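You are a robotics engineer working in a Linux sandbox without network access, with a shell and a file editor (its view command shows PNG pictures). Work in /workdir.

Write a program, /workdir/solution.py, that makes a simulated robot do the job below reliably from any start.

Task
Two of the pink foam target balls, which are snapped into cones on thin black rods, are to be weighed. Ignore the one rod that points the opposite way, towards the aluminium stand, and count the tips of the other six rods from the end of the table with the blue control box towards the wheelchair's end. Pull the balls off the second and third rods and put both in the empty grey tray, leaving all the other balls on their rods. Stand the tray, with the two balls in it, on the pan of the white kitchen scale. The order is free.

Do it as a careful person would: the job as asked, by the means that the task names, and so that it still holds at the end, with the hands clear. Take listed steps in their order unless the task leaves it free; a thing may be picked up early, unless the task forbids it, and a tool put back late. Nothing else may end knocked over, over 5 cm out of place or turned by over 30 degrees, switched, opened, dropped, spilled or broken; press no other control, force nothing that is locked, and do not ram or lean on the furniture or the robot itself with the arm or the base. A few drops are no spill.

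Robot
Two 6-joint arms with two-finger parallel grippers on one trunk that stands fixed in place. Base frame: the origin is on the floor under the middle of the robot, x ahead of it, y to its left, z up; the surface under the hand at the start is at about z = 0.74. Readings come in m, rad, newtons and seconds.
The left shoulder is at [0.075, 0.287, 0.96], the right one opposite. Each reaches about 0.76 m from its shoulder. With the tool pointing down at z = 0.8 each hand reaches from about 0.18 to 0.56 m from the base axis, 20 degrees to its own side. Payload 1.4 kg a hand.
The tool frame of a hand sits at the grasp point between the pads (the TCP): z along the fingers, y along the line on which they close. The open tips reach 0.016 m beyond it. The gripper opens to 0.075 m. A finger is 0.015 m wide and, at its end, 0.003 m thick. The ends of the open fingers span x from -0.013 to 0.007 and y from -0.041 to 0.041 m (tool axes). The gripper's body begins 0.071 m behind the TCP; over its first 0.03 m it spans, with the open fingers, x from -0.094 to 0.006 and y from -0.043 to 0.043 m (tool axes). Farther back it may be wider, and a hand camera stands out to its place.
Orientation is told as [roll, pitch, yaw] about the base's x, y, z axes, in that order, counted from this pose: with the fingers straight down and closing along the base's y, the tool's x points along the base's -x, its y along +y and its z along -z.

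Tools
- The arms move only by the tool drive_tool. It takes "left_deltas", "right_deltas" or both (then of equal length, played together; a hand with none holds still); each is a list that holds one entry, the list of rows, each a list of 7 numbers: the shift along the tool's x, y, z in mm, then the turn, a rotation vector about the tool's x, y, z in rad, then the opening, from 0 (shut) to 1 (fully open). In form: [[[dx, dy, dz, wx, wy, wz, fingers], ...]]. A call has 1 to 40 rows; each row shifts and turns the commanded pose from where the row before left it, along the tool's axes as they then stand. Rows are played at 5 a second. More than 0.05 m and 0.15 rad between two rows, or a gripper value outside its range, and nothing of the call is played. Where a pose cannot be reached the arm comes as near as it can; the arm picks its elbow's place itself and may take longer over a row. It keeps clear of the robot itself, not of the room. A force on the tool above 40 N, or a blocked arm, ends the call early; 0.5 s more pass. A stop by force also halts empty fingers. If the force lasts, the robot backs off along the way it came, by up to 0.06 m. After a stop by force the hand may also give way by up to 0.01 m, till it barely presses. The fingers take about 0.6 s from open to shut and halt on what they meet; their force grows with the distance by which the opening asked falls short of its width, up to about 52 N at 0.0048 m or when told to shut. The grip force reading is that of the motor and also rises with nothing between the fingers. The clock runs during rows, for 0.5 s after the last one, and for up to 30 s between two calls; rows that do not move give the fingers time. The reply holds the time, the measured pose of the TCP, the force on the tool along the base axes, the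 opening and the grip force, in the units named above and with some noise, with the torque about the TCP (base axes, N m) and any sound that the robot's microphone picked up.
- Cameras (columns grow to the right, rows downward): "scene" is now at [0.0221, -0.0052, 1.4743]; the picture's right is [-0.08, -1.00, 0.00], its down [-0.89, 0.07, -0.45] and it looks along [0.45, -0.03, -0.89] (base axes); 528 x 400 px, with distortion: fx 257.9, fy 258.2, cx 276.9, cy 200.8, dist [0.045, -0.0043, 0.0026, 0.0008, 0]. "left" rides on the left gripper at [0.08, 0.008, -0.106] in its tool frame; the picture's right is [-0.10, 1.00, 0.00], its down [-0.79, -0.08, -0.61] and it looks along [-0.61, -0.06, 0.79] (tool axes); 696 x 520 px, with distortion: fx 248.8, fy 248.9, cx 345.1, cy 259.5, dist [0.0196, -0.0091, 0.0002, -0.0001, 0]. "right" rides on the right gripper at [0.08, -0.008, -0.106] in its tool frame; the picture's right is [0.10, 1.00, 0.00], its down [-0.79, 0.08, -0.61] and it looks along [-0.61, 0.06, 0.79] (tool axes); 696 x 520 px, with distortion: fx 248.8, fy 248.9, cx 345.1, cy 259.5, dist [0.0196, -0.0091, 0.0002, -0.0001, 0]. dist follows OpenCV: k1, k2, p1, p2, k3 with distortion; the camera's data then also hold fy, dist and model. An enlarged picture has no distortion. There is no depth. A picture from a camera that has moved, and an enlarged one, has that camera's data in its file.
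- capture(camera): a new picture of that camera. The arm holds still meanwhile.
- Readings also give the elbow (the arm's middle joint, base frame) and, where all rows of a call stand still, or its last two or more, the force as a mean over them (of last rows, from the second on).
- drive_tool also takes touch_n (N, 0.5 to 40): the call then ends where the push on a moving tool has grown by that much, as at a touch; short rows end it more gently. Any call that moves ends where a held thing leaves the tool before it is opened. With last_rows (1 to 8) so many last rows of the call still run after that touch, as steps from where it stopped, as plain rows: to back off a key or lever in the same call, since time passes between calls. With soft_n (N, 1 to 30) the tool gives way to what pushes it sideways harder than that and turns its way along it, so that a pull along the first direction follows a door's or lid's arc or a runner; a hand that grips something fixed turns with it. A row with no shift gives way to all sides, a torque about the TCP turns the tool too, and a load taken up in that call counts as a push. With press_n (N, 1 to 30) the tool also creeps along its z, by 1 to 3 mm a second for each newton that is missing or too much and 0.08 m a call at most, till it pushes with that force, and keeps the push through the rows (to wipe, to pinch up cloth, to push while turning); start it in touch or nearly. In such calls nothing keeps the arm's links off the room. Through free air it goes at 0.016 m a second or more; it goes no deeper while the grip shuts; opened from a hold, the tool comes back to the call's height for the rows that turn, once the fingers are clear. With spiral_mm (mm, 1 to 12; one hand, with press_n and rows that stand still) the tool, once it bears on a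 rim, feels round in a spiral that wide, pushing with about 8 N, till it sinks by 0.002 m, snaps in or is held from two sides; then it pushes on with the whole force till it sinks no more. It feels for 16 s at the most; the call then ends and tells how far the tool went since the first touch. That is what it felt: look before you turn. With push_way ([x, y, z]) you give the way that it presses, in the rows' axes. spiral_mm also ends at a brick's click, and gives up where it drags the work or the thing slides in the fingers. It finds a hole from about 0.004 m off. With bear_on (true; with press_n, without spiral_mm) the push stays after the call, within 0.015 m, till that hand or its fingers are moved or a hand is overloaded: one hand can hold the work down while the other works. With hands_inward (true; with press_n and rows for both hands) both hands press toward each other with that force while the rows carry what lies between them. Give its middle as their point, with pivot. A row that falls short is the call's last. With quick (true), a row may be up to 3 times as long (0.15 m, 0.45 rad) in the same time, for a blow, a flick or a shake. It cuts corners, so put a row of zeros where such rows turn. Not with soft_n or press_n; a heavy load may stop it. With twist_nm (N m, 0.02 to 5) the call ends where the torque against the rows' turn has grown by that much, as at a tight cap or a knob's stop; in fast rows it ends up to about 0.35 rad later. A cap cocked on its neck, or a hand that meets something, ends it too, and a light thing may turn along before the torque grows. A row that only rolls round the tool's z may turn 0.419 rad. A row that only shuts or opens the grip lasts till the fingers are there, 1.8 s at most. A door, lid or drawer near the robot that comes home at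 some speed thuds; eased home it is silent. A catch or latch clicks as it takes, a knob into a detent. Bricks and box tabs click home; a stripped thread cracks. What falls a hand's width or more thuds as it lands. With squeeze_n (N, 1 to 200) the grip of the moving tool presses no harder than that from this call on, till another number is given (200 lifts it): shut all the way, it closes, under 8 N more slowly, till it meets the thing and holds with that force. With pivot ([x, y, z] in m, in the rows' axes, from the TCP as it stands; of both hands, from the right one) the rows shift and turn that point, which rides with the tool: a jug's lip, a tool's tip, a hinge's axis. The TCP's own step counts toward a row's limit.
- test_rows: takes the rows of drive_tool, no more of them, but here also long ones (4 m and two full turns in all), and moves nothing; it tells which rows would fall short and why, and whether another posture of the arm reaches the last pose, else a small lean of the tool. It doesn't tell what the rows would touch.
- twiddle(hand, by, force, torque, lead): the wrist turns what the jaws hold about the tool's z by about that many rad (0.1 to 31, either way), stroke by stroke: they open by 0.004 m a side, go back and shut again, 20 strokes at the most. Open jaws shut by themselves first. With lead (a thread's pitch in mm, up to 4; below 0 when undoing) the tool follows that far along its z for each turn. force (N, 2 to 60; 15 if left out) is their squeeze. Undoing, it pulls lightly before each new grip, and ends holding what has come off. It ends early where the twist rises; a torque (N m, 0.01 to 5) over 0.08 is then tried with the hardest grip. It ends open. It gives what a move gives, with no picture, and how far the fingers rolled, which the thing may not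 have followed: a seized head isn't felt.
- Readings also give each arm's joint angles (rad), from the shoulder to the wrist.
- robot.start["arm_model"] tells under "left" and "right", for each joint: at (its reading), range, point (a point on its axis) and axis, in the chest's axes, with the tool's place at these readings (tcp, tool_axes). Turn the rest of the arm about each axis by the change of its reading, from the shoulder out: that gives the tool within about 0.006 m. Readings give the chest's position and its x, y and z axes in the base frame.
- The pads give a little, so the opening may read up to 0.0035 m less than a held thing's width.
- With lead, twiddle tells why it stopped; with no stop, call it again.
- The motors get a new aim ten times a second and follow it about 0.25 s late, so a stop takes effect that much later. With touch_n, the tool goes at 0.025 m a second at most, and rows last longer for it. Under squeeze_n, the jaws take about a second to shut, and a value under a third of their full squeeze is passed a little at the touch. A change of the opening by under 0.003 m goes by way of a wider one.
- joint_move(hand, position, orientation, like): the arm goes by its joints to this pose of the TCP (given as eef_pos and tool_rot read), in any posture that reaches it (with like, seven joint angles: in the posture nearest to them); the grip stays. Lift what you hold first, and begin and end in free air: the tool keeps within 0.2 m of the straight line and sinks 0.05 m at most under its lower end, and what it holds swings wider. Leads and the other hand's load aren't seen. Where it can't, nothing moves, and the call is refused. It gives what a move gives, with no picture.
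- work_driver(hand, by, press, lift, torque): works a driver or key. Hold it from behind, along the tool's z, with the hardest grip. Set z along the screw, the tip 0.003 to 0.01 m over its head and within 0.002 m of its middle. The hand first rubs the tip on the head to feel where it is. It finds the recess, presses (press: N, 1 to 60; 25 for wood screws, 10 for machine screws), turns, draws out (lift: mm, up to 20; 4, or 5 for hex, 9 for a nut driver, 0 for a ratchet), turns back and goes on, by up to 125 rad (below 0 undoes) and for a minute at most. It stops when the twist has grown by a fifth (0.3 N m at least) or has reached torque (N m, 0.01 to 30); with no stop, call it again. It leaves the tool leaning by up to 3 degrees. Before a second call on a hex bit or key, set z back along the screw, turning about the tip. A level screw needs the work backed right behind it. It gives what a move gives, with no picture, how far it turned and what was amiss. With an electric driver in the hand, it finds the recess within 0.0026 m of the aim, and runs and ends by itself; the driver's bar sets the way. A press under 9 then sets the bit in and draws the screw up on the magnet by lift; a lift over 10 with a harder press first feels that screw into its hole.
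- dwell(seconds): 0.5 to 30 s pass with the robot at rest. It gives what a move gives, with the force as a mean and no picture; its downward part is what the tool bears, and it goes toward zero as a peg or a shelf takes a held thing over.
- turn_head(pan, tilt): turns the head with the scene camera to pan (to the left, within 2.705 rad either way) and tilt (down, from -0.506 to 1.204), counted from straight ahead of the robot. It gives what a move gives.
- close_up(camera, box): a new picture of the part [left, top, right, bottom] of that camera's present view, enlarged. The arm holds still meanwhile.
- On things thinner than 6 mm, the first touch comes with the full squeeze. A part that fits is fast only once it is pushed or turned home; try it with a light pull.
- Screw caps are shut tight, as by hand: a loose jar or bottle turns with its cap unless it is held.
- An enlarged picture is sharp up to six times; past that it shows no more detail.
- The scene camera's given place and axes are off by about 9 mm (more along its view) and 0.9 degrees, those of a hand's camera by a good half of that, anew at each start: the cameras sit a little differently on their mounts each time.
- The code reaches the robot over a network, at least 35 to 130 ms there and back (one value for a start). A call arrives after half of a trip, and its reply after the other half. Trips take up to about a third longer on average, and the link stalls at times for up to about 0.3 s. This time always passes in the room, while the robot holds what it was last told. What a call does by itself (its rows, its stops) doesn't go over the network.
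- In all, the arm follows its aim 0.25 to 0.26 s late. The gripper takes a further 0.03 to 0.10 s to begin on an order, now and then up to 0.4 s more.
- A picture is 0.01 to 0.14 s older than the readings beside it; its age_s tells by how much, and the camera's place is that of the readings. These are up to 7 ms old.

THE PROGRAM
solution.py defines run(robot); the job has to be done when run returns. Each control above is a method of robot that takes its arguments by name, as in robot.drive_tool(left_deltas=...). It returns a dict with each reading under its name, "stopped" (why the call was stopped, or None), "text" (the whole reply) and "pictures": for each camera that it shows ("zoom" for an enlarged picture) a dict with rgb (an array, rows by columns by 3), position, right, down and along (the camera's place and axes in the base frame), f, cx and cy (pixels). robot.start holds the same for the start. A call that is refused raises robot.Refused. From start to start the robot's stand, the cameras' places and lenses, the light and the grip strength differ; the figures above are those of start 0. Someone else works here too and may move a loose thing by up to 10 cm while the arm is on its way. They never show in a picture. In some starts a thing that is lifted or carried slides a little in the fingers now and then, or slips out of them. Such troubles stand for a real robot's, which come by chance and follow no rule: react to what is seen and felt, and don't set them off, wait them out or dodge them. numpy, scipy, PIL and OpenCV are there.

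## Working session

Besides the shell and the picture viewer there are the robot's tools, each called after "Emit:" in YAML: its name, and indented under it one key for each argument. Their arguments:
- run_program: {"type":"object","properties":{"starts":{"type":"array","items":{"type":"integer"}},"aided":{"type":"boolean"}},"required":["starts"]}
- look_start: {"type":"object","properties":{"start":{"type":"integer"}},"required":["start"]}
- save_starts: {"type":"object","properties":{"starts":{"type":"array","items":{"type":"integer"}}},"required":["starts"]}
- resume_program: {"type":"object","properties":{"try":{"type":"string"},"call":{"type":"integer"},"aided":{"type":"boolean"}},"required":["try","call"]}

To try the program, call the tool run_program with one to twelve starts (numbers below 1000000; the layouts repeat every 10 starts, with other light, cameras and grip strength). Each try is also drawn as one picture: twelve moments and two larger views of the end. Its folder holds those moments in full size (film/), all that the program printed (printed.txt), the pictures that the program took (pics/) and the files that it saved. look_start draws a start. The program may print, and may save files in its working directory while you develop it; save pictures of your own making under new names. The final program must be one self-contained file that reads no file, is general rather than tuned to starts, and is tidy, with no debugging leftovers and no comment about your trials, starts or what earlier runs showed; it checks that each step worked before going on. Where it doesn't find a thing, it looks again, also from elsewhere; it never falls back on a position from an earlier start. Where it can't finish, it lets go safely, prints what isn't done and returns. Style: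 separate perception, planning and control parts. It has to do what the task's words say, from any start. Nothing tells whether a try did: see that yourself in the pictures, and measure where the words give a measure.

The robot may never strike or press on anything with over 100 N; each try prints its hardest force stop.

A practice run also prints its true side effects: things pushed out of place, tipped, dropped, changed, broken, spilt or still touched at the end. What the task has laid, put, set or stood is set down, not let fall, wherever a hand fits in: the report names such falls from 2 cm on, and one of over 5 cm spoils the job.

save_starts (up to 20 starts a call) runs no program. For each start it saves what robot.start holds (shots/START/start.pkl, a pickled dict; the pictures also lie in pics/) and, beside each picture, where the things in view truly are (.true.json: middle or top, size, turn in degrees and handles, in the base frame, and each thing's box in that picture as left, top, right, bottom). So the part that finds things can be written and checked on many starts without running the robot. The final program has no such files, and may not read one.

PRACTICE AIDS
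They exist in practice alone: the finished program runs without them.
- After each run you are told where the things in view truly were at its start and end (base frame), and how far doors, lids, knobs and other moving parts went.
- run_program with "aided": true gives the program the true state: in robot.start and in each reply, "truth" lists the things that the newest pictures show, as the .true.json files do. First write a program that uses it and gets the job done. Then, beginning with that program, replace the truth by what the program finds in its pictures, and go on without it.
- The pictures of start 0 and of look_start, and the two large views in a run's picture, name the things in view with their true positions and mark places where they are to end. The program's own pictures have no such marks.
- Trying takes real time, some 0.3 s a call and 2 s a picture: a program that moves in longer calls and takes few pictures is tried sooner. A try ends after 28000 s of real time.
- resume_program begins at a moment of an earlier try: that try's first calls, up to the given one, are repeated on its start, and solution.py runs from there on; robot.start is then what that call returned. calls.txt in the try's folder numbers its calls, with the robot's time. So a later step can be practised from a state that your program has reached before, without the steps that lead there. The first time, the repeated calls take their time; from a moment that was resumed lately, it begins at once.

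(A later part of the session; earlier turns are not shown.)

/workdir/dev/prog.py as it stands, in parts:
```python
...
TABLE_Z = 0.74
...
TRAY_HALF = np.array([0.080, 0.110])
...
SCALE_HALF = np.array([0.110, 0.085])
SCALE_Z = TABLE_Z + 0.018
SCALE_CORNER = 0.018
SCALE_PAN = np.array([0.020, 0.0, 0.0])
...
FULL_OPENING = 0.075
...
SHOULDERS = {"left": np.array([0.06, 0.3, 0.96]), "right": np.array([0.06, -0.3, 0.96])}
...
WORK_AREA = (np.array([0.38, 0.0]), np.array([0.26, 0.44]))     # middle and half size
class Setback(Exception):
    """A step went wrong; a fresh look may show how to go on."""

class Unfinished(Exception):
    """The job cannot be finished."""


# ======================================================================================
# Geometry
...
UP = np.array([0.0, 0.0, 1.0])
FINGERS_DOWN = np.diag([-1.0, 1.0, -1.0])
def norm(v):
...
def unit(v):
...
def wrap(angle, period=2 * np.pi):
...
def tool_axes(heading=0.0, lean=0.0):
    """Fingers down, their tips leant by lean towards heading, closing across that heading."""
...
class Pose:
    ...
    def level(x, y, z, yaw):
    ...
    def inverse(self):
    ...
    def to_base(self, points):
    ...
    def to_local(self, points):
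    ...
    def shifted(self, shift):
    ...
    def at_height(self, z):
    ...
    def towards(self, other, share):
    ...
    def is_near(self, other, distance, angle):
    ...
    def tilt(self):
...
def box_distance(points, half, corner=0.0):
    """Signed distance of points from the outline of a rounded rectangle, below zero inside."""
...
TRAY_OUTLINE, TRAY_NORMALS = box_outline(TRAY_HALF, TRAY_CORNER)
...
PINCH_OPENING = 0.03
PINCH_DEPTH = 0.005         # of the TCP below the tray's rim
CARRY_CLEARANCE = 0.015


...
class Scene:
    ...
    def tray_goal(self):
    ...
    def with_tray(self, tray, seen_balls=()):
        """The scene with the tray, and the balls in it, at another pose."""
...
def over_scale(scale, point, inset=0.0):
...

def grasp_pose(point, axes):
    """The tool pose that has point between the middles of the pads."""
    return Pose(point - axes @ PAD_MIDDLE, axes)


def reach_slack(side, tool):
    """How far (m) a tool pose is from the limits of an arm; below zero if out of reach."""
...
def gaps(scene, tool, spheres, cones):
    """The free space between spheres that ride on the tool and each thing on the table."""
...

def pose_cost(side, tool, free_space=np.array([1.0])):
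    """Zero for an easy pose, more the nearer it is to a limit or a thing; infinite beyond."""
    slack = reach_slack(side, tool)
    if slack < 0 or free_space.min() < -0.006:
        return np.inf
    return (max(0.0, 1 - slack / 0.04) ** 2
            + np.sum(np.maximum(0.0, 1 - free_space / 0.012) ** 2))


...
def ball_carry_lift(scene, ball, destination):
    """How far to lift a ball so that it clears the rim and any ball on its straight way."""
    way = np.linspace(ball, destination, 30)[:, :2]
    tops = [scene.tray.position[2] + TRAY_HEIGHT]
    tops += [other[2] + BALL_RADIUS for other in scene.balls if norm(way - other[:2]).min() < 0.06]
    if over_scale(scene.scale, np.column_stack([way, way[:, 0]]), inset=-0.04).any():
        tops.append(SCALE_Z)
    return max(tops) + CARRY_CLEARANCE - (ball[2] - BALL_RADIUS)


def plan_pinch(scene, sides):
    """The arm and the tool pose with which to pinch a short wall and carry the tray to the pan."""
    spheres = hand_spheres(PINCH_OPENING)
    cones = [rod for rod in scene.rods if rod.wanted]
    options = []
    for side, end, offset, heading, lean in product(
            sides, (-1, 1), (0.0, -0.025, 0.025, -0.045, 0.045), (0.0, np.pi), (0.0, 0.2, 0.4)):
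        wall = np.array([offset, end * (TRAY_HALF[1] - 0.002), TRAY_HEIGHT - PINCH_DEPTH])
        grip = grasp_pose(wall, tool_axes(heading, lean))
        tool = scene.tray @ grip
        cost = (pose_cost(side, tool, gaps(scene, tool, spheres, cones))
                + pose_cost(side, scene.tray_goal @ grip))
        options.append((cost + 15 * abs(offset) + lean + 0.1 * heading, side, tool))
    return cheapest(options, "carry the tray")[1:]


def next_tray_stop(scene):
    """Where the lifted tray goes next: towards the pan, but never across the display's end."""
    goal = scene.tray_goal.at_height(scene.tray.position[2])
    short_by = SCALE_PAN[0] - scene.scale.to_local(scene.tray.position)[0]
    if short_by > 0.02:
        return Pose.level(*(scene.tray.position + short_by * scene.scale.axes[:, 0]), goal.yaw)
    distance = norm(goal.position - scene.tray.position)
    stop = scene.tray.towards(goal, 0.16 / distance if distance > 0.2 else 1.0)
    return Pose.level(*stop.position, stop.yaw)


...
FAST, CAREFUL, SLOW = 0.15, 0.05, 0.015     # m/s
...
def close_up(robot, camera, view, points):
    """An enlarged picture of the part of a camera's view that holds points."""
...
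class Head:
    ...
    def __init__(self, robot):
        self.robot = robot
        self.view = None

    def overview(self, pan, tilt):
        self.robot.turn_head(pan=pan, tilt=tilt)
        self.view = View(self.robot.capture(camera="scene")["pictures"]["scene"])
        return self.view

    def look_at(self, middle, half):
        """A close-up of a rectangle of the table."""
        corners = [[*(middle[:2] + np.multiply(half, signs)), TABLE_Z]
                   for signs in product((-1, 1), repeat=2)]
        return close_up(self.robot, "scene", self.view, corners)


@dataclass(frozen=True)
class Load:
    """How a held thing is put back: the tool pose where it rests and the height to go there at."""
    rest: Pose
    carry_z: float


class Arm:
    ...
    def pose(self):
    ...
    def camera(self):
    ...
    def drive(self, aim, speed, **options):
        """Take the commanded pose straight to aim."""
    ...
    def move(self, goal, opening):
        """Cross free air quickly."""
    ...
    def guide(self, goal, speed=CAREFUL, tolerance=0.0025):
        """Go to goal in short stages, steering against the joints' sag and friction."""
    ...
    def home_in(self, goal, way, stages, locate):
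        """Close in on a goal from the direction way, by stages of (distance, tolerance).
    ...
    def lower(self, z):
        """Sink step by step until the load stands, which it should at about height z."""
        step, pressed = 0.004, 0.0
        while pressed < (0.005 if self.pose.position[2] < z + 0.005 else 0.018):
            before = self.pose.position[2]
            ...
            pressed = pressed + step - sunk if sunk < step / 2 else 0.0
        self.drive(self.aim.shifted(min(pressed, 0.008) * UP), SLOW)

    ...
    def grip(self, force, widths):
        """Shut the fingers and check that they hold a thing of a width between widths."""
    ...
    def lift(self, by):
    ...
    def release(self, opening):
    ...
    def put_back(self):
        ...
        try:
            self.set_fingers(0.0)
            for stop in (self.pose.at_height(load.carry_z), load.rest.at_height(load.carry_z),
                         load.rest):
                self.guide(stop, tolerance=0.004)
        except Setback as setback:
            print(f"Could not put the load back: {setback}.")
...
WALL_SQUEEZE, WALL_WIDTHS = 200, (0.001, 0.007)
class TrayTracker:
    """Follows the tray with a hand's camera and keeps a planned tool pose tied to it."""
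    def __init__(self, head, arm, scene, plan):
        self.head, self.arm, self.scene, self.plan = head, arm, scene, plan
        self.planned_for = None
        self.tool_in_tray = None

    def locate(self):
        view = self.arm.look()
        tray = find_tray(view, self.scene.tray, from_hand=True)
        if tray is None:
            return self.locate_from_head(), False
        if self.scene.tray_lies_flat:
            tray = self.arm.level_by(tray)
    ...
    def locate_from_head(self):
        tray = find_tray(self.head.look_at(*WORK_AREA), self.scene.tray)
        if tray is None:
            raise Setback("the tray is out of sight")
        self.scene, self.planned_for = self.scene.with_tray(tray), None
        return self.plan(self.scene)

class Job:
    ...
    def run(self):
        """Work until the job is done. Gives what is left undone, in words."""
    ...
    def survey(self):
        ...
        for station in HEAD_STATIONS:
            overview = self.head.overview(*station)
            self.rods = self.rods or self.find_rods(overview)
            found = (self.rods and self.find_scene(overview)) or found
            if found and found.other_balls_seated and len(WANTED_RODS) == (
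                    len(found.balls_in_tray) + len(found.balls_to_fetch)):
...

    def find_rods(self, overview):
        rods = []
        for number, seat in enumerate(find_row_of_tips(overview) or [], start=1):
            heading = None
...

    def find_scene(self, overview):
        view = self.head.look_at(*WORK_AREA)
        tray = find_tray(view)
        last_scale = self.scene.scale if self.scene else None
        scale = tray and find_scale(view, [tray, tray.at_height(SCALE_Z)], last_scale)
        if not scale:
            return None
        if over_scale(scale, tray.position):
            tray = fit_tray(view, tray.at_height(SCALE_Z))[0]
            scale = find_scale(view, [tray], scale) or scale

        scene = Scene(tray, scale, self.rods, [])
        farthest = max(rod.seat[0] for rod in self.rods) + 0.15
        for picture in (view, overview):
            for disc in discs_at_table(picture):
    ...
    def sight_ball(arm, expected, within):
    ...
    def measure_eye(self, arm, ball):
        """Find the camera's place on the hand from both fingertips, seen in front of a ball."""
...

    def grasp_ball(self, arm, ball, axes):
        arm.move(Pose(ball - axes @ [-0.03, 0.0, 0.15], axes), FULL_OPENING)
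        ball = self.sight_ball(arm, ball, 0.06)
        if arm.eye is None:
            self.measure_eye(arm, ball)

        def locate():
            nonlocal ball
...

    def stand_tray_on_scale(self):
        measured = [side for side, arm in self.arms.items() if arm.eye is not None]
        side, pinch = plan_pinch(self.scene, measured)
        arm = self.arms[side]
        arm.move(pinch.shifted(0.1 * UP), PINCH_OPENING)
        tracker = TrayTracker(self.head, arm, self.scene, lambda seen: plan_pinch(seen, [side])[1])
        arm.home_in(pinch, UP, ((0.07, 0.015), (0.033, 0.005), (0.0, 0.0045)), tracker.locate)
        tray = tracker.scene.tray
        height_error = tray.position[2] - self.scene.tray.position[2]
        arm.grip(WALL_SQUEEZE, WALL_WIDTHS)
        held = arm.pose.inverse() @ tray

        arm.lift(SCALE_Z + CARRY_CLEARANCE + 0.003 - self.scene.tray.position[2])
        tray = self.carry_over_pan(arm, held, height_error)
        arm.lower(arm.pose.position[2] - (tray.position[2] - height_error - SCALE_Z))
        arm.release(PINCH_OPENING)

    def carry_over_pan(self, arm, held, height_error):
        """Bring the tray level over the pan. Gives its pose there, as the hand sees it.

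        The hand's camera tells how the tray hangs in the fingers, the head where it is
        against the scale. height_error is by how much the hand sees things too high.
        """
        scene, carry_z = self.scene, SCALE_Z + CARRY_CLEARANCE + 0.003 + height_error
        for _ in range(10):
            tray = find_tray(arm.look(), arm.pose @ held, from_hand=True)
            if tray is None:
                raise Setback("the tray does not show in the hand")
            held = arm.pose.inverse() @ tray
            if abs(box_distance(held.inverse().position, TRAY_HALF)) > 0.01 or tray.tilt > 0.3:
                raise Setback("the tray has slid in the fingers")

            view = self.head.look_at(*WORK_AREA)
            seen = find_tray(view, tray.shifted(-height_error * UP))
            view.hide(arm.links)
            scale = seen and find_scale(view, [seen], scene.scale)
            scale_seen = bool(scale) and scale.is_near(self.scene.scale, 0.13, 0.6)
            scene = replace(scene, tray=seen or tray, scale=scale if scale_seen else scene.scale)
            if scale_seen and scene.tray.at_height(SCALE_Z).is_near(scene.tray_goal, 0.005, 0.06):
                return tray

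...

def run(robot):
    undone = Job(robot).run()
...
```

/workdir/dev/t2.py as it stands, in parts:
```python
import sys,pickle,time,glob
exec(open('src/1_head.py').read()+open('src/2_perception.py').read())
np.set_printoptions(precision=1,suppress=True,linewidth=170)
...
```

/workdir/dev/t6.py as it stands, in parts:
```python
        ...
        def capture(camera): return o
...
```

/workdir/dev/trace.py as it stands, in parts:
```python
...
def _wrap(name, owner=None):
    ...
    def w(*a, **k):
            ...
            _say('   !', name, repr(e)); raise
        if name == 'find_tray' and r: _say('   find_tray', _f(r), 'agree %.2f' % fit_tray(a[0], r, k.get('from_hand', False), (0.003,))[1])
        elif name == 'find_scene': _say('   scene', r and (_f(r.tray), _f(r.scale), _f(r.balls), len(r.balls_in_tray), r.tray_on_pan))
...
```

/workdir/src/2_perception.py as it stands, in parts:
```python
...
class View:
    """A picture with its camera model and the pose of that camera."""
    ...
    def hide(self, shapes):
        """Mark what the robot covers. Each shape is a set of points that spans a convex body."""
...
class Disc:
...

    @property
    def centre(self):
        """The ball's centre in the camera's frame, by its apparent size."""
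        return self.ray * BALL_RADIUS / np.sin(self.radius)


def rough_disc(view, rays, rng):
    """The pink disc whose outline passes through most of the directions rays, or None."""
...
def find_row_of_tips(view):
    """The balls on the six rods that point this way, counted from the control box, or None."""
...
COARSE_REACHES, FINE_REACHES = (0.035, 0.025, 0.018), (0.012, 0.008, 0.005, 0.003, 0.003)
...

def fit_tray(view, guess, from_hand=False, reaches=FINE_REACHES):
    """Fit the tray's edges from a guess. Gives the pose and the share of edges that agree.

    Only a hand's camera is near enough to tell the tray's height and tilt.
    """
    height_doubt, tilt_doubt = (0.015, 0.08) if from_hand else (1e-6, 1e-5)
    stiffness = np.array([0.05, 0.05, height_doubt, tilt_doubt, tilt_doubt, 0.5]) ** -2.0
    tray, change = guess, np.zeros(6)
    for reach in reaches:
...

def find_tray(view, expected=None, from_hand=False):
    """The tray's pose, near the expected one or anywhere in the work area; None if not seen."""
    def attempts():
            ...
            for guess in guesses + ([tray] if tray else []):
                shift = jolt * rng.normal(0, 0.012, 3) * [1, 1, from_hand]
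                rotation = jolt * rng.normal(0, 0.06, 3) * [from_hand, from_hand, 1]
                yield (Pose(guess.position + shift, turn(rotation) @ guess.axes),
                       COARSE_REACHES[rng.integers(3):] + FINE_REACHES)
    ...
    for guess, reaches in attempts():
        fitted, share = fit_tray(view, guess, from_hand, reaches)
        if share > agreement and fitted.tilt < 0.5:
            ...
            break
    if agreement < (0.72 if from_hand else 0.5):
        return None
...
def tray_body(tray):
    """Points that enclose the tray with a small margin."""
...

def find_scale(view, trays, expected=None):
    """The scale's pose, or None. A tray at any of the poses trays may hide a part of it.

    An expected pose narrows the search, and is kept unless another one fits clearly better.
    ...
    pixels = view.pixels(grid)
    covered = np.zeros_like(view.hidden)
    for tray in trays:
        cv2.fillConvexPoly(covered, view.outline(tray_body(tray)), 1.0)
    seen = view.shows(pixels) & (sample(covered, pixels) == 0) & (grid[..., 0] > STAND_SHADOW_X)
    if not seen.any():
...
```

```bash
cd /workdir && cat > dev/slips.py <<'E'
import sys,pickle,glob
sys.path.insert(0,'dev')
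from prog import *
np.set_printoptions(precision=0,suppress=True,linewidth=170)
for d in sorted(glob.glob(f'runs/{sys.argv[1]}_start*')):
    log=pickle.load(open(d+'/log.pkl','rb')); print(d); last={}; line=''
    for i,(n,k,o) in enumerate(log):
        for h in ('left','right'):
            if n=='drive_tool' and h+'_deltas' in k:
                shut=k[h+'_deltas'][0][-1][6]==0
                if shut and not last.get(h,(0,))[0]: line+=f"\n  #{i} t={o['time']:.0f} {h[0]} "
                if o['stopped']: line+=f" STOP(t={o['time']:.0f} {o['stopped'][30:55]})"
                elif shut and o[h+'_width']<0.001 and last[h][1][h+'_width']>0.001: line+=f" LOST(t={o['time']:.0f})"
                last[h]=(shut,o)
            if n=='capture' and k['camera']==h and last.get(h,(0,))[0]:
                r=last[h][1]; P=Pose(np.array(r[h+'_eef_pos']),Rotation.from_euler('xyz',r[h+'_tool_rot']).as_matrix()@FINGERS_DOWN)
                name='ball tray' if r[h+'_width']<0.01 else 'foam ball'
                c=[np.array(t['centre']) for t in o['truth'] if t['name']==name]
                if c:
                    v=f" {(min(c,key=lambda x:norm(x-P.position))-P.position)*1e3}"
                    if i-last.get('p',0)>12 or norm(min(c,key=lambda x:norm(x-P.position))-P.position-last['v'])>0.004: line+=v; last['p']=i; last['v']=min(c,key=lambda x:norm(x-P.position))-P.position
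    print(line[1:][:1800])
E
python dev/slips.py 007
```

```text
runs/007_start3
  #36 t=34 l  [ 7.  9. -0.]
  #80 t=83 r  [ 2. -1.  1.]
  #112 t=121 r  [  4. 107. -15.] [  6. 103. -17.] [  5. 104. -18.]
  #177 t=195 r  [  6. 107. -13.] [  7. 104. -19.] [  7. 103. -21.]
  #245 t=270 r  [  7. 107. -14.] [  7. 104. -17.] [  7. 104. -17.] STOP(t=326  the force on the tool pa)
  #310 t=343 r  [  5. 107. -17.] [  6. 103. -19.] [  5. 105. -20.]
  #374 t=415 r  [  6. 106. -16.] [  6. 104. -22.] [  5. 104. -23.]
  #446 t=494 r  [  7. 107. -15.] [  5. 105. -20.] [  6. 104. -27.] [  4. 104. -28.] STOP(t=552  the force on the tool pa)
  #514 t=569 r  [  9. 107. -14.] [  8. 104. -17.] [  5. 104. -18.]
  #581 t=644 r  [  9. 108. -14.] [  7. 104. -17.] [  5. 104. -19.] [  5. 105. -17.]
  #654 t=724 r  [ 10. 107. -14.] [  8. 104. -17.] [  7. 104. -18.]
  #721 t=797 r  [ 10. 108. -14.] LOST(t=806) STOP(t=806  the held thing left the )
runs/007_start4
  #27 t=27 l  [-1. -7.  2.]
  #80 t=85 r  [0. 4. 3.]
  #111 t=123 l  [   3. -112.  -18.] STOP(t=131 the held thing left the t)
  #131 t=149 l  [   2. -112.  -24.] [   8. -109.  -23.]
runs/007_start5
  #31 t=32 l  [2. 9. 1.]
  #78 t=86 r  [ 4. -9. -4.]
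  #115 t=131 l  [ -22. -101.  -14.] [ -25. -106.   -8.] [ -20. -111.   -7.] [ -23. -109.   -8.]
  #184 t=215 l  [   4. -101.  -19.] [   3. -107.  -21.] [   6. -111.  -18.] [   2. -110.  -19.]
  #255 t=300 l  [   4. -102.  -14.] [   2. -107.   -8.] [   5. -111.   -7.] [   3. -110.   -7.] STOP(t=362 the force on the tool pas)
  #325 t=383 l  [   2. -102.  -14.] [   0. -107.   -9.] [   4. -112.   -8.] [   2. -110.   -8.]
  #395 t=466 l  [   1. -102.  -14.] [   1. -106.  -10.] [   5. -112.   -7.] [   2. -110.   -8.]
  #466 t=551 l  [   3. -101.  -13.] [   2. -106.   -8.] [   7. -111.   -6.] [   4. -112.   -7.]
  #538 t=637 l  [   1. -101.  -13.] [   1. -107.  -15.] [   6. -111.  -32.] [   6. -111.  -28.] [   6. -113.  -27.]
  #608 t=722 l  [   1. -101.  -22.] [   1. -106.  -29.] [   9. -112.  -24.] [   5. -111.  -24.]
  #678 t=806 l  [   1. -101.  -16.] [   0. -106.  -15.] [   8. -112.  -11.] [   6. -111.  -13.]
  #749 t=889 l  [   1. -102.  -12.] [   0. -106.   -8.] [   7. -112.   -6.] [   6. -110.   -6.]
  #817 t=970 l  [  -1. -101.  -16.] [  -1. -106.  -10.] [   7. -112.  -32.] [   8. -113.  -27.]
runs/007_start6
  #27 t=27 l  [ 7. 12. -1.]
  #72 t=77 r  [0. 5. 0.]
  #107 t=116 r  [  5. 110. -14.] [ -1. 111. -15.] [ -2. 112. -15.]
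  #181 t=194 r  [  5. 110. -15.] [  1. 111. -16.] [ -1. 112. -17.]
  #249 t=266 r  [  4. 111. -14.] [ -0. 111. -15.] [ -1. 112. -16.]
  #321 t=343 r  [  4. 110. -14.] [ -1. 111. -16.] [ -3. 112. -15.]
  #395 t=420 r  [  6. 110. -13.] [  2. 111. -15.] [  0. 112. -14.] [  2. 111. -13.]
  #468 t=498 r  [  5. 110. -13.] [  1. 111. -13.] [ -2. 112. -14.] [ -1. 110. -15.]
  #538 t=573 r  [  5. 111. -14.] [ -1. 111. -16.] [ -2. 112. -16.]
  #608 t=649 r  [  6. 110. -14.] [  2. 111. -15.] [ -3. 112. -16.] [  0. 112. -16.]
  #677 t=723 r  [  6. 110. -16.] [ -1. 110. -17.] [ -1. 111. -18.]
  #746 t=796 r  [  6. 110. -13.] [ -0. 111. -14.] [ -2. 112. -15.]
  #813 t=866 r  [  7. 109. -12.] [  1. 111. -13.] [ -1. 111. -14.]
  #884 t=940 r  [  7. 110. -13.] [  1. 111. -14.] [  0. 111. -15.] [ -1. 112. -12.]
runs/007_start7
  #36 t=37 l  [ 1. -1.  3.]
  #83 t=89 r  [ 4. -5. -1.]
  #119 t=131 l  [   4. -109.  -15.] [   5. -109.   -9.] [   7. -107.  -13.]
runs/007_start8
  #35 t=30 l  [-9. -7.  6.]
  #77 t=78 r  [ 6. -7. -4.]
  #110 t=116 r  [  6. 101. -15.] [  8.  97. -16.] [  8.  97. -26.] [  8.  96. -28.]
  #185 t=198 r  LOST(t=202) STOP(t=202  the held thing left the )
  #204 t=218 r  [  8. 101. -15.] [ 11.  97. -15.] [ 10.  96. -19.]
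  #253 t=276 r  [  9. 101. -16.] [ 10.  98. -21.] [ 12.  97. -26.] [ 14.  96. -30.]
  #309 t=342 r  [  5. 101. -16.] [  9.  98. -19.] [  6.  96. -26.] [ 10.  96. -29.] [  6.  98. -26.] [  6.  98. -28.]
  #388 t=425 r  LOST(t=429) STOP(t=430  the held thing left the )
  #406 t=445 r  [  8. 101. -16.] [ 11.  98. -17.] [ 13.  96. -22.]
  #457 t=504 r  LOST(t=507) STOP(t=507  the held thing left the )
  #474 t=523 r  [ 10. 101. -14.] [ 12.  97. -16.] [ 11.  96. -24.]
```

```bash
cd /workdir && python - <<'E'
def edit(p,*pairs):
    s=open(p).read()
    for a,b in pairs:
        assert s.count(a)==1,(p,a,s.count(a))
        s=s.replace(a,b)
    open(p,'w').write(s)
edit('src/1_head.py',('''class Unfinished(Exception):
    """The job cannot be finished."""


''',''))
edit('src/2_perception.py',
('''def fit_tray(view, guess, from_hand=False, reaches=FINE_REACHES):
    """Fit the tray's edges from a guess. Gives the pose and the share of edges that agree.

    Only a hand's camera is near enough to tell the tray's height and tilt.
    """
    height_doubt, tilt_doubt = (0.015, 0.08) if from_hand else (1e-6, 1e-5)
    stiffness = np.array([0.05, 0.05, height_doubt, tilt_doubt, tilt_doubt, 0.5]) ** -2.0
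''','''def fit_tray(view, guess, reaches):
    """Fit the tray's edges from a guess. Gives the pose and the share of edges that agree."""
    stiffness = np.array([0.05, 0.05, 0.02, 0.08, 0.08, 0.5]) ** -2.0
'''),
('def find_tray(view, expected=None, from_hand=False):','def find_tray(view, expected=None, least_agreement=0.65):'),
('''                shift = jolt * rng.normal(0, 0.012, 3) * [1, 1, from_hand]
                rotation = jolt * rng.normal(0, 0.06, 3) * [from_hand, from_hand, 1]
''','''                shift, rotation = jolt * rng.normal(0, 0.012, 3), jolt * rng.normal(0, 0.06, 3)
'''),
('fit_tray(view, guess, from_hand, reaches)','fit_tray(view, guess, reaches)'),
('if agreement < (0.72 if from_hand else 0.5):','if agreement < least_agreement:'),
('''def find_scale(view, trays, expected=None):
    """The scale's pose, or None. A tray at any of the poses trays may hide a part of it.
''','''def find_scale(view, tray, expected=None):
    """The scale's pose, or None. The tray may hide a part of it.
'''),
('''    covered = np.zeros_like(view.hidden)
    for tray in trays:
        cv2.fillConvexPoly(covered, view.outline(tray_body(tray)), 1.0)
''','''    covered = cv2.fillConvexPoly(np.zeros_like(view.hidden), view.outline(tray_body(tray)), 1.0)
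'''))
edit('src/3_planning.py',
('CARRY_CLEARANCE = 0.015\n','BALL_CLEARANCE = 0.015\nTRAY_CARRY_Z = SCALE_Z + 0.02\nTRAY_CARRY_STEP = 0.09\n'),
('''    @property
    def tray_lies_flat(self):
        outline = self.scale.to_local(self.tray.to_base(TRAY_OUTLINE))
        return (over_scale(self.scale, self.tray.position, inset=0.02)
                or box_distance(outline, SCALE_HALF, SCALE_CORNER).min() > 0)

''',''),
('''def grasp_pose(point, axes):''','''def settled(tray, scale):
    """The tray's pose made exactly level, unless it may lean on the scale's edge."""
    if over_scale(scale, tray.position, inset=0.02):
        return Pose.level(*tray.position[:2], SCALE_Z, tray.yaw)
    if not over_scale(scale, tray.to_base(TRAY_OUTLINE)).any():
        return Pose.level(*tray.position[:2], TABLE_Z, tray.yaw)
    return tray


def grasp_pose(point, axes):'''),
('return max(tops) + CARRY_CLEARANCE - ','return max(tops) + BALL_CLEARANCE - '),
('def plan_pinch(scene, sides):','def plan_pinch(scene, sides=tuple(SHOULDERS)):'),
('''        tool = scene.tray @ grip
        cost = (pose_cost(side, tool, gaps(scene, tool, spheres, cones))
                + pose_cost(side, scene.tray_goal @ grip))
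        options.append((cost + 15 * abs(offset) + lean + 0.1 * heading, side, tool))
''','''        tool, at_pan = scene.tray @ grip, scene.tray_goal @ grip
        cost = (pose_cost(side, tool, gaps(scene, tool, spheres, cones))
                + pose_cost(side, at_pan, spare=0.025))
        awkward = 15 * abs(offset) + lean + 0.1 * heading + 5 * norm(at_pan.position - SHOULDERS[side])
        options.append((cost + awkward, side, tool))
'''),
('''def pose_cost(side, tool, free_space=np.array([1.0])):
    """Zero for an easy pose, more the nearer it is to a limit or a thing; infinite beyond."""
    slack = reach_slack(side, tool)
''','''def pose_cost(side, tool, free_space=np.array([1.0]), spare=0.0):
    """Zero for an easy pose, more the nearer it is to a limit or a thing; infinite beyond."""
    slack = reach_slack(side, tool) - spare
'''),
('''    goal = scene.tray_goal.at_height(scene.tray.position[2])
    short_by = SCALE_PAN[0] - scene.scale.to_local(scene.tray.position)[0]
    if short_by > 0.02:
        return Pose.level(*(scene.tray.position + short_by * scene.scale.axes[:, 0]), goal.yaw)
    distance = norm(goal.position - scene.tray.position)
    stop = scene.tray.towards(goal, 0.16 / distance if distance > 0.2 else 1.0)
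    return Pose.level(*stop.position, stop.yaw)
''','''    tray, goal = scene.tray, scene.tray_goal
    way = (goal.position - tray.position) * [1, 1, 0]
    short_by = way @ scene.scale.axes[:, 0]
    if tray.to_base(TRAY_OUTLINE)[:, 2].min() < SCALE_Z + 0.006:
        way = np.zeros(3)
    elif short_by > 0.02:
        way = short_by * scene.scale.axes[:, 0]
    elif norm(way) > 1.2 * TRAY_CARRY_STEP:
        way = TRAY_CARRY_STEP * unit(way)
    yaw = tray.yaw + np.clip(wrap(goal.yaw - tray.yaw), -0.3, 0.3)
    return Pose.level(*(tray.position + way)[:2], TRAY_CARRY_Z, yaw)
'''),
('''    """Where the lifted tray goes next: towards the pan, but never across the display's end."""''',
'''    """Where the lifted tray goes next: up if it hangs low, else a step towards the pan.

    It never crosses the end of the scale that has the display and the button.
    """'''))
edit('src/4_control.py',
('''        self.view = None

    def overview(self, pan, tilt):
        self.robot.turn_head(pan=pan, tilt=tilt)
        self.view = View(self.robot.capture(camera="scene")["pictures"]["scene"])
        return self.view
''','''        self.view = None
        self.offset = None      # from the camera's given place to its true one, once measured

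    def corrected(self, view):
        if self.offset is not None:
            view.camera = view.camera.shifted(self.offset)
        return view

    def turn_to(self, pan, tilt):
        self.robot.turn_head(pan=pan, tilt=tilt)
        self.view = self.corrected(View(self.robot.capture(camera="scene")["pictures"]["scene"]))

    def calibrate(self):
        """Correct the camera's distance by the apparent size of the tray on the table."""
        tray = find_tray(self.look_at(*WORK_AREA))
        if tray is not None:
            sight = tray.position - self.view.camera.position
            self.offset = sight * (TABLE_Z - tray.position[2]) / sight[2]
            self.view = self.corrected(self.view)
'''),
('''        return close_up(self.robot, "scene", self.view, corners)''','''        return self.corrected(close_up(self.robot, "scene", self.view, corners))'''),
('self.drive(self.aim.shifted(min(pressed, 0.008) * UP), SLOW)','self.drive(self.aim.shifted(pressed * UP), SLOW)'),
('''            for stop in (self.pose.at_height(load.carry_z), load.rest.at_height(load.carry_z),
                         load.rest):
                self.guide(stop, tolerance=0.004)
''','''            carry_z = max(load.carry_z, self.pose.position[2])
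            self.guide(self.pose.at_height(carry_z), tolerance=0.004)
            self.guide(load.rest.at_height(carry_z), tolerance=0.004)
            self.lower(load.rest.position[2])
'''))
s=open('src/5_job.py').read()
a=s.index('    def stand_tray_on_scale'); b=s.index('def run(robot)')
s=s[:a]+'''    def stand_tray_on_scale(self):
        side, pinch = plan_pinch(self.scene)
        arm = self.arms[side]
        if arm.eye is None:
            ball = min(self.scene.balls_in_tray, key=lambda ball: norm(ball - SHOULDERS[side]))
            self.approach_ball(arm, ball, tool_axes(lean=0.25))
        arm.move(pinch.shifted(0.1 * UP), PINCH_OPENING)
        tracker = TrayTracker(self.head, arm, self.scene, lambda seen: plan_pinch(seen, [side])[1])
        arm.home_in(pinch, UP, ((0.07, 0.015), (0.033, 0.005), (0.0, 0.0045)), tracker.locate)
        arm.grip(WALL_SQUEEZE, WALL_WIDTHS)
        held = arm.pose.inverse() @ tracker.scene.tray

        arm.lift(TRAY_CARRY_Z - self.scene.tray.position[2])
        tray = self.carry_over_pan(arm, held)
        arm.lower(arm.pose.position[2] - (tray.position[2] - SCALE_Z))
        arm.release(PINCH_OPENING)

    def carry_over_pan(self, arm, held):
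        """Bring the tray level over the pan, watching both with the head. Gives its pose there."""
        for _ in range(14):
            view = self.head.look_at(*WORK_AREA)
            view.hide(arm.links + arm.gripper)
            tray = find_tray(view, arm.pose @ held)
            if tray is None:
                raise Setback("the carried tray is out of sight")
            held = arm.pose.inverse() @ tray
            if abs(box_distance(held.inverse().position, TRAY_HALF)) > 0.04 or tray.tilt > 0.3:
                raise Setback("the tray does not hang firmly in the fingers")

            scale = find_scale(view, tray, self.scene.scale)
            self.scene = replace(self.scene, scale=scale or self.scene.scale)
            scene = replace(self.scene, tray=tray)
            if scale and tray.at_height(SCALE_Z).is_near(scene.tray_goal, 0.005, 0.07):
                return tray
            goal = next_tray_stop(scene) @ held.inverse()
            if reach_slack(arm.side, goal) < -0.01:
                raise Setback("the pan is out of this hand's reach")
            arm.guide(goal, tolerance=0.003)
        raise Setback("the tray could not be centred over the pan")


'''+s[b:]
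open('src/5_job.py','w').write(s)
edit('src/5_job.py',
('''        self.planned_for = None
        self.tool_in_tray = None
''','''        self.tray_is_level = scene.tray.tilt < 1e-6
        self.planned_for = None
        self.tool_in_tray = None
'''),
('find_tray(view, self.scene.tray, from_hand=True)','find_tray(view, self.scene.tray, least_agreement=0.72)'),
('if self.scene.tray_lies_flat:','if self.tray_is_level:'),
('''        tray = find_tray(self.head.look_at(*WORK_AREA), self.scene.tray)
        if tray is None:
            raise Setback("the tray is out of sight")
        self.scene, self.planned_for = self.scene.with_tray(tray), None
''','''        view = self.head.look_at(*WORK_AREA)
        view.hide(self.arm.links + self.arm.gripper)
        tray = find_tray(view, self.scene.tray)
        if tray is None:
            raise Setback("the tray is out of sight")
        self.scene = self.scene.with_tray(settled(tray, self.scene.scale))
        self.planned_for = None
'''),
('''            overview = self.head.overview(*station)
            self.rods = self.rods or self.find_rods(overview)
            found = (self.rods and self.find_scene(overview)) or found
''','''            self.head.turn_to(*station)
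            if self.head.offset is None:
                self.head.calibrate()
            if self.head.offset is not None:
                self.rods = self.rods or self.find_rods()
            found = (self.rods and self.find_scene()) or found
'''),
('def find_rods(self, overview):','def find_rods(self):'),
('find_row_of_tips(overview)','find_row_of_tips(self.head.view)'),
('''    def find_scene(self, overview):
        view = self.head.look_at(*WORK_AREA)
        tray = find_tray(view)
        last_scale = self.scene.scale if self.scene else None
        scale = tray and find_scale(view, [tray, tray.at_height(SCALE_Z)], last_scale)
        if not scale:
            return None
        if over_scale(scale, tray.position):
            tray = fit_tray(view, tray.at_height(SCALE_Z))[0]
            scale = find_scale(view, [tray], scale) or scale

        scene = Scene(tray, scale, self.rods, [])
''','''    def find_scene(self):
        view = self.head.look_at(*WORK_AREA)
        tray = find_tray(view)
        if tray is None:
            return None
        scale = (self.scene and find_scale(view, tray, self.scene.scale)) or find_scale(view, tray)
        if scale is None:
            return None

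        tray = settled(tray, scale)
        scene = Scene(tray, scale, self.rods, [])
'''),
('for picture in (view, overview):','for picture in (view, self.head.view):'),
('''    def grasp_ball(self, arm, ball, axes):
        arm.move(Pose(ball - axes @ [-0.03, 0.0, 0.15], axes), FULL_OPENING)
        ball = self.sight_ball(arm, ball, 0.06)
        if arm.eye is None:
            self.measure_eye(arm, ball)

        def locate():''','''    def approach_ball(self, arm, ball, axes):
        """Bring a ball into the hand's view. Gives its place as the hand sees it."""
        arm.move(Pose(ball - axes @ [-0.03, 0.0, 0.15], axes), FULL_OPENING)
        ball = self.sight_ball(arm, ball, 0.06)
        if arm.eye is None:
            self.measure_eye(arm, ball)
        return ball

    def grasp_ball(self, arm, ball, axes):
        ball = self.approach_ball(arm, ball, axes)

        def locate():'''))
edit('dev/trace.py',("fit_tray(a[0], r, k.get('from_hand', False), (0.003,))","fit_tray(a[0], r, (0.003,))"))
E
python dev/build.py trace && python -m pyflakes dev/prog.py; awk 'length>100{print FILENAME": "FNR}' src/*.py; cat dev/t4.py | head -50
```

```text
src/3_planning.py: 200
import sys,pickle,time
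sys.path.insert(0,'dev')
from prog import *
np.set_printoptions(precision=1,suppress=True,linewidth=170)
def ps(p,ref=0): return None if not p else f"{(p.position-ref)*1000} yaw {np.degrees(p.yaw):.1f} tilt {np.degrees(p.tilt):.1f}"
log=pickle.load(open('runs/005_start1/log.pkl','rb'))
class R: start=log[0][2]
class H:
    def look_at(s,*a): return s.v
job=Job(R); job.head=H()
l4=pickle.load(open('runs/004_start1/log.pkl','rb'))
base=[View(o['pictures']['scene']) for n,k,o in l4 if n=='capture' and k['camera']=='scene'][0]
z=[View(o['pictures']['zoom']) for n,k,o in l4 if n=='close_up' and k['camera']=='scene']
job.head.v=z[0]; job.rods=job.find_rods(base); print([(r.seat*1000,r.heading) for r in job.rods])
job.head.v=z[1]; sc=job.scene=job.find_scene(base); print(ps(sc.tray),ps(sc.scale),len(sc.balls),len(sc.balls_to_fetch))
def hl(ax):
    e=Rotation.from_matrix(ax@FINGERS_DOWN).as_euler('xyz'); return f"head {np.degrees(e[2]):.0f} lean {-e[1]:.2f}"
for b,r in sc.balls_to_fetch:
    t=time.time(); side,ax=plan_pick(sc,b,r); t=time.time()-t; rel=plan_release(sc.without(b),side)
    print(side,hl(ax),'%.2fs'%t,'slack %.3f'%reach_slack(side,grasp_pose(b,ax)),'rel',sc.tray.to_local(rel.position)*1000,hl(rel.axes),'%.3f'%reach_slack(side,rel),'lift %.3f'%ball_carry_lift(sc.without(b),b,rel.position))
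    sc=replace(sc.without(b),balls=sc.without(b).balls+[rel.to_base(PAD_MIDDLE)])
side,tool=plan_pinch(sc,['left','right']); print(side,sc.tray.to_local(tool.position)*1000,hl(tool.axes))
last=None
for i,(n,k,o) in enumerate(log):
    if 'left_eef_pos' in o: last=o
    if n=='capture' and k['camera']=='scene':
        v=job.head.v=View(o['pictures']['scene']); t=time.time()
        if i in(154,192):
            s=job.find_scene(v); print(i,ps(s.tray),ps(s.scale),len(s.balls_in_tray),len(s.balls_to_fetch),s.tray_on_pan,s.other_balls_seated,'%.1f'%(time.time()-t))
        else:
            arm=job.arms['left' if i not in (113,134) else 'right']; arm.take_readings(last)
            tt=[x for x in o['truth'] if x['name']=='ball tray'][0]['centre']
            tr=find_tray(v,Pose.level(tt[0],tt[1],tt[2]-.0175,0)); s=tr and (v.hide(arm.links) or find_scale)(v,[tr],job.scene.scale)
            print(i,tt,ps(tr),'|',ps(s),'%.1f'%(time.time()-t))
for f,s in [('005',1),('004',1),('004',2),('004',3),('004',11)]:
    lg=pickle.load(open(f'runs/{f}_start{s}/log.pkl','rb')); R.start=lg[0][2]
    for side in('left','right'):
        arm=Arm(R,side); rays=[]
        for n,k,o in lg:
            if n=='close_up' and k['camera']==side:
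                v=View(o['pictures']['zoom']); ds=sorted(find_discs(v),key=lambda d:-d.radius); r=find_fingertip(v,ds[0]) if ds else None
                rays.append(None if r is None else arm.mount.axes@r)
        if len(rays)==2 and all(r is not None for r in rays):
            e,m=crossing_point(FINGERTIPS,np.array(rays)); print(f,s,side,arm.mount.position*1000,e*1000,'%.2f'%(m*1000))
        else: print(f,s,side,rays)
python3.13: No module named pyflakes
```

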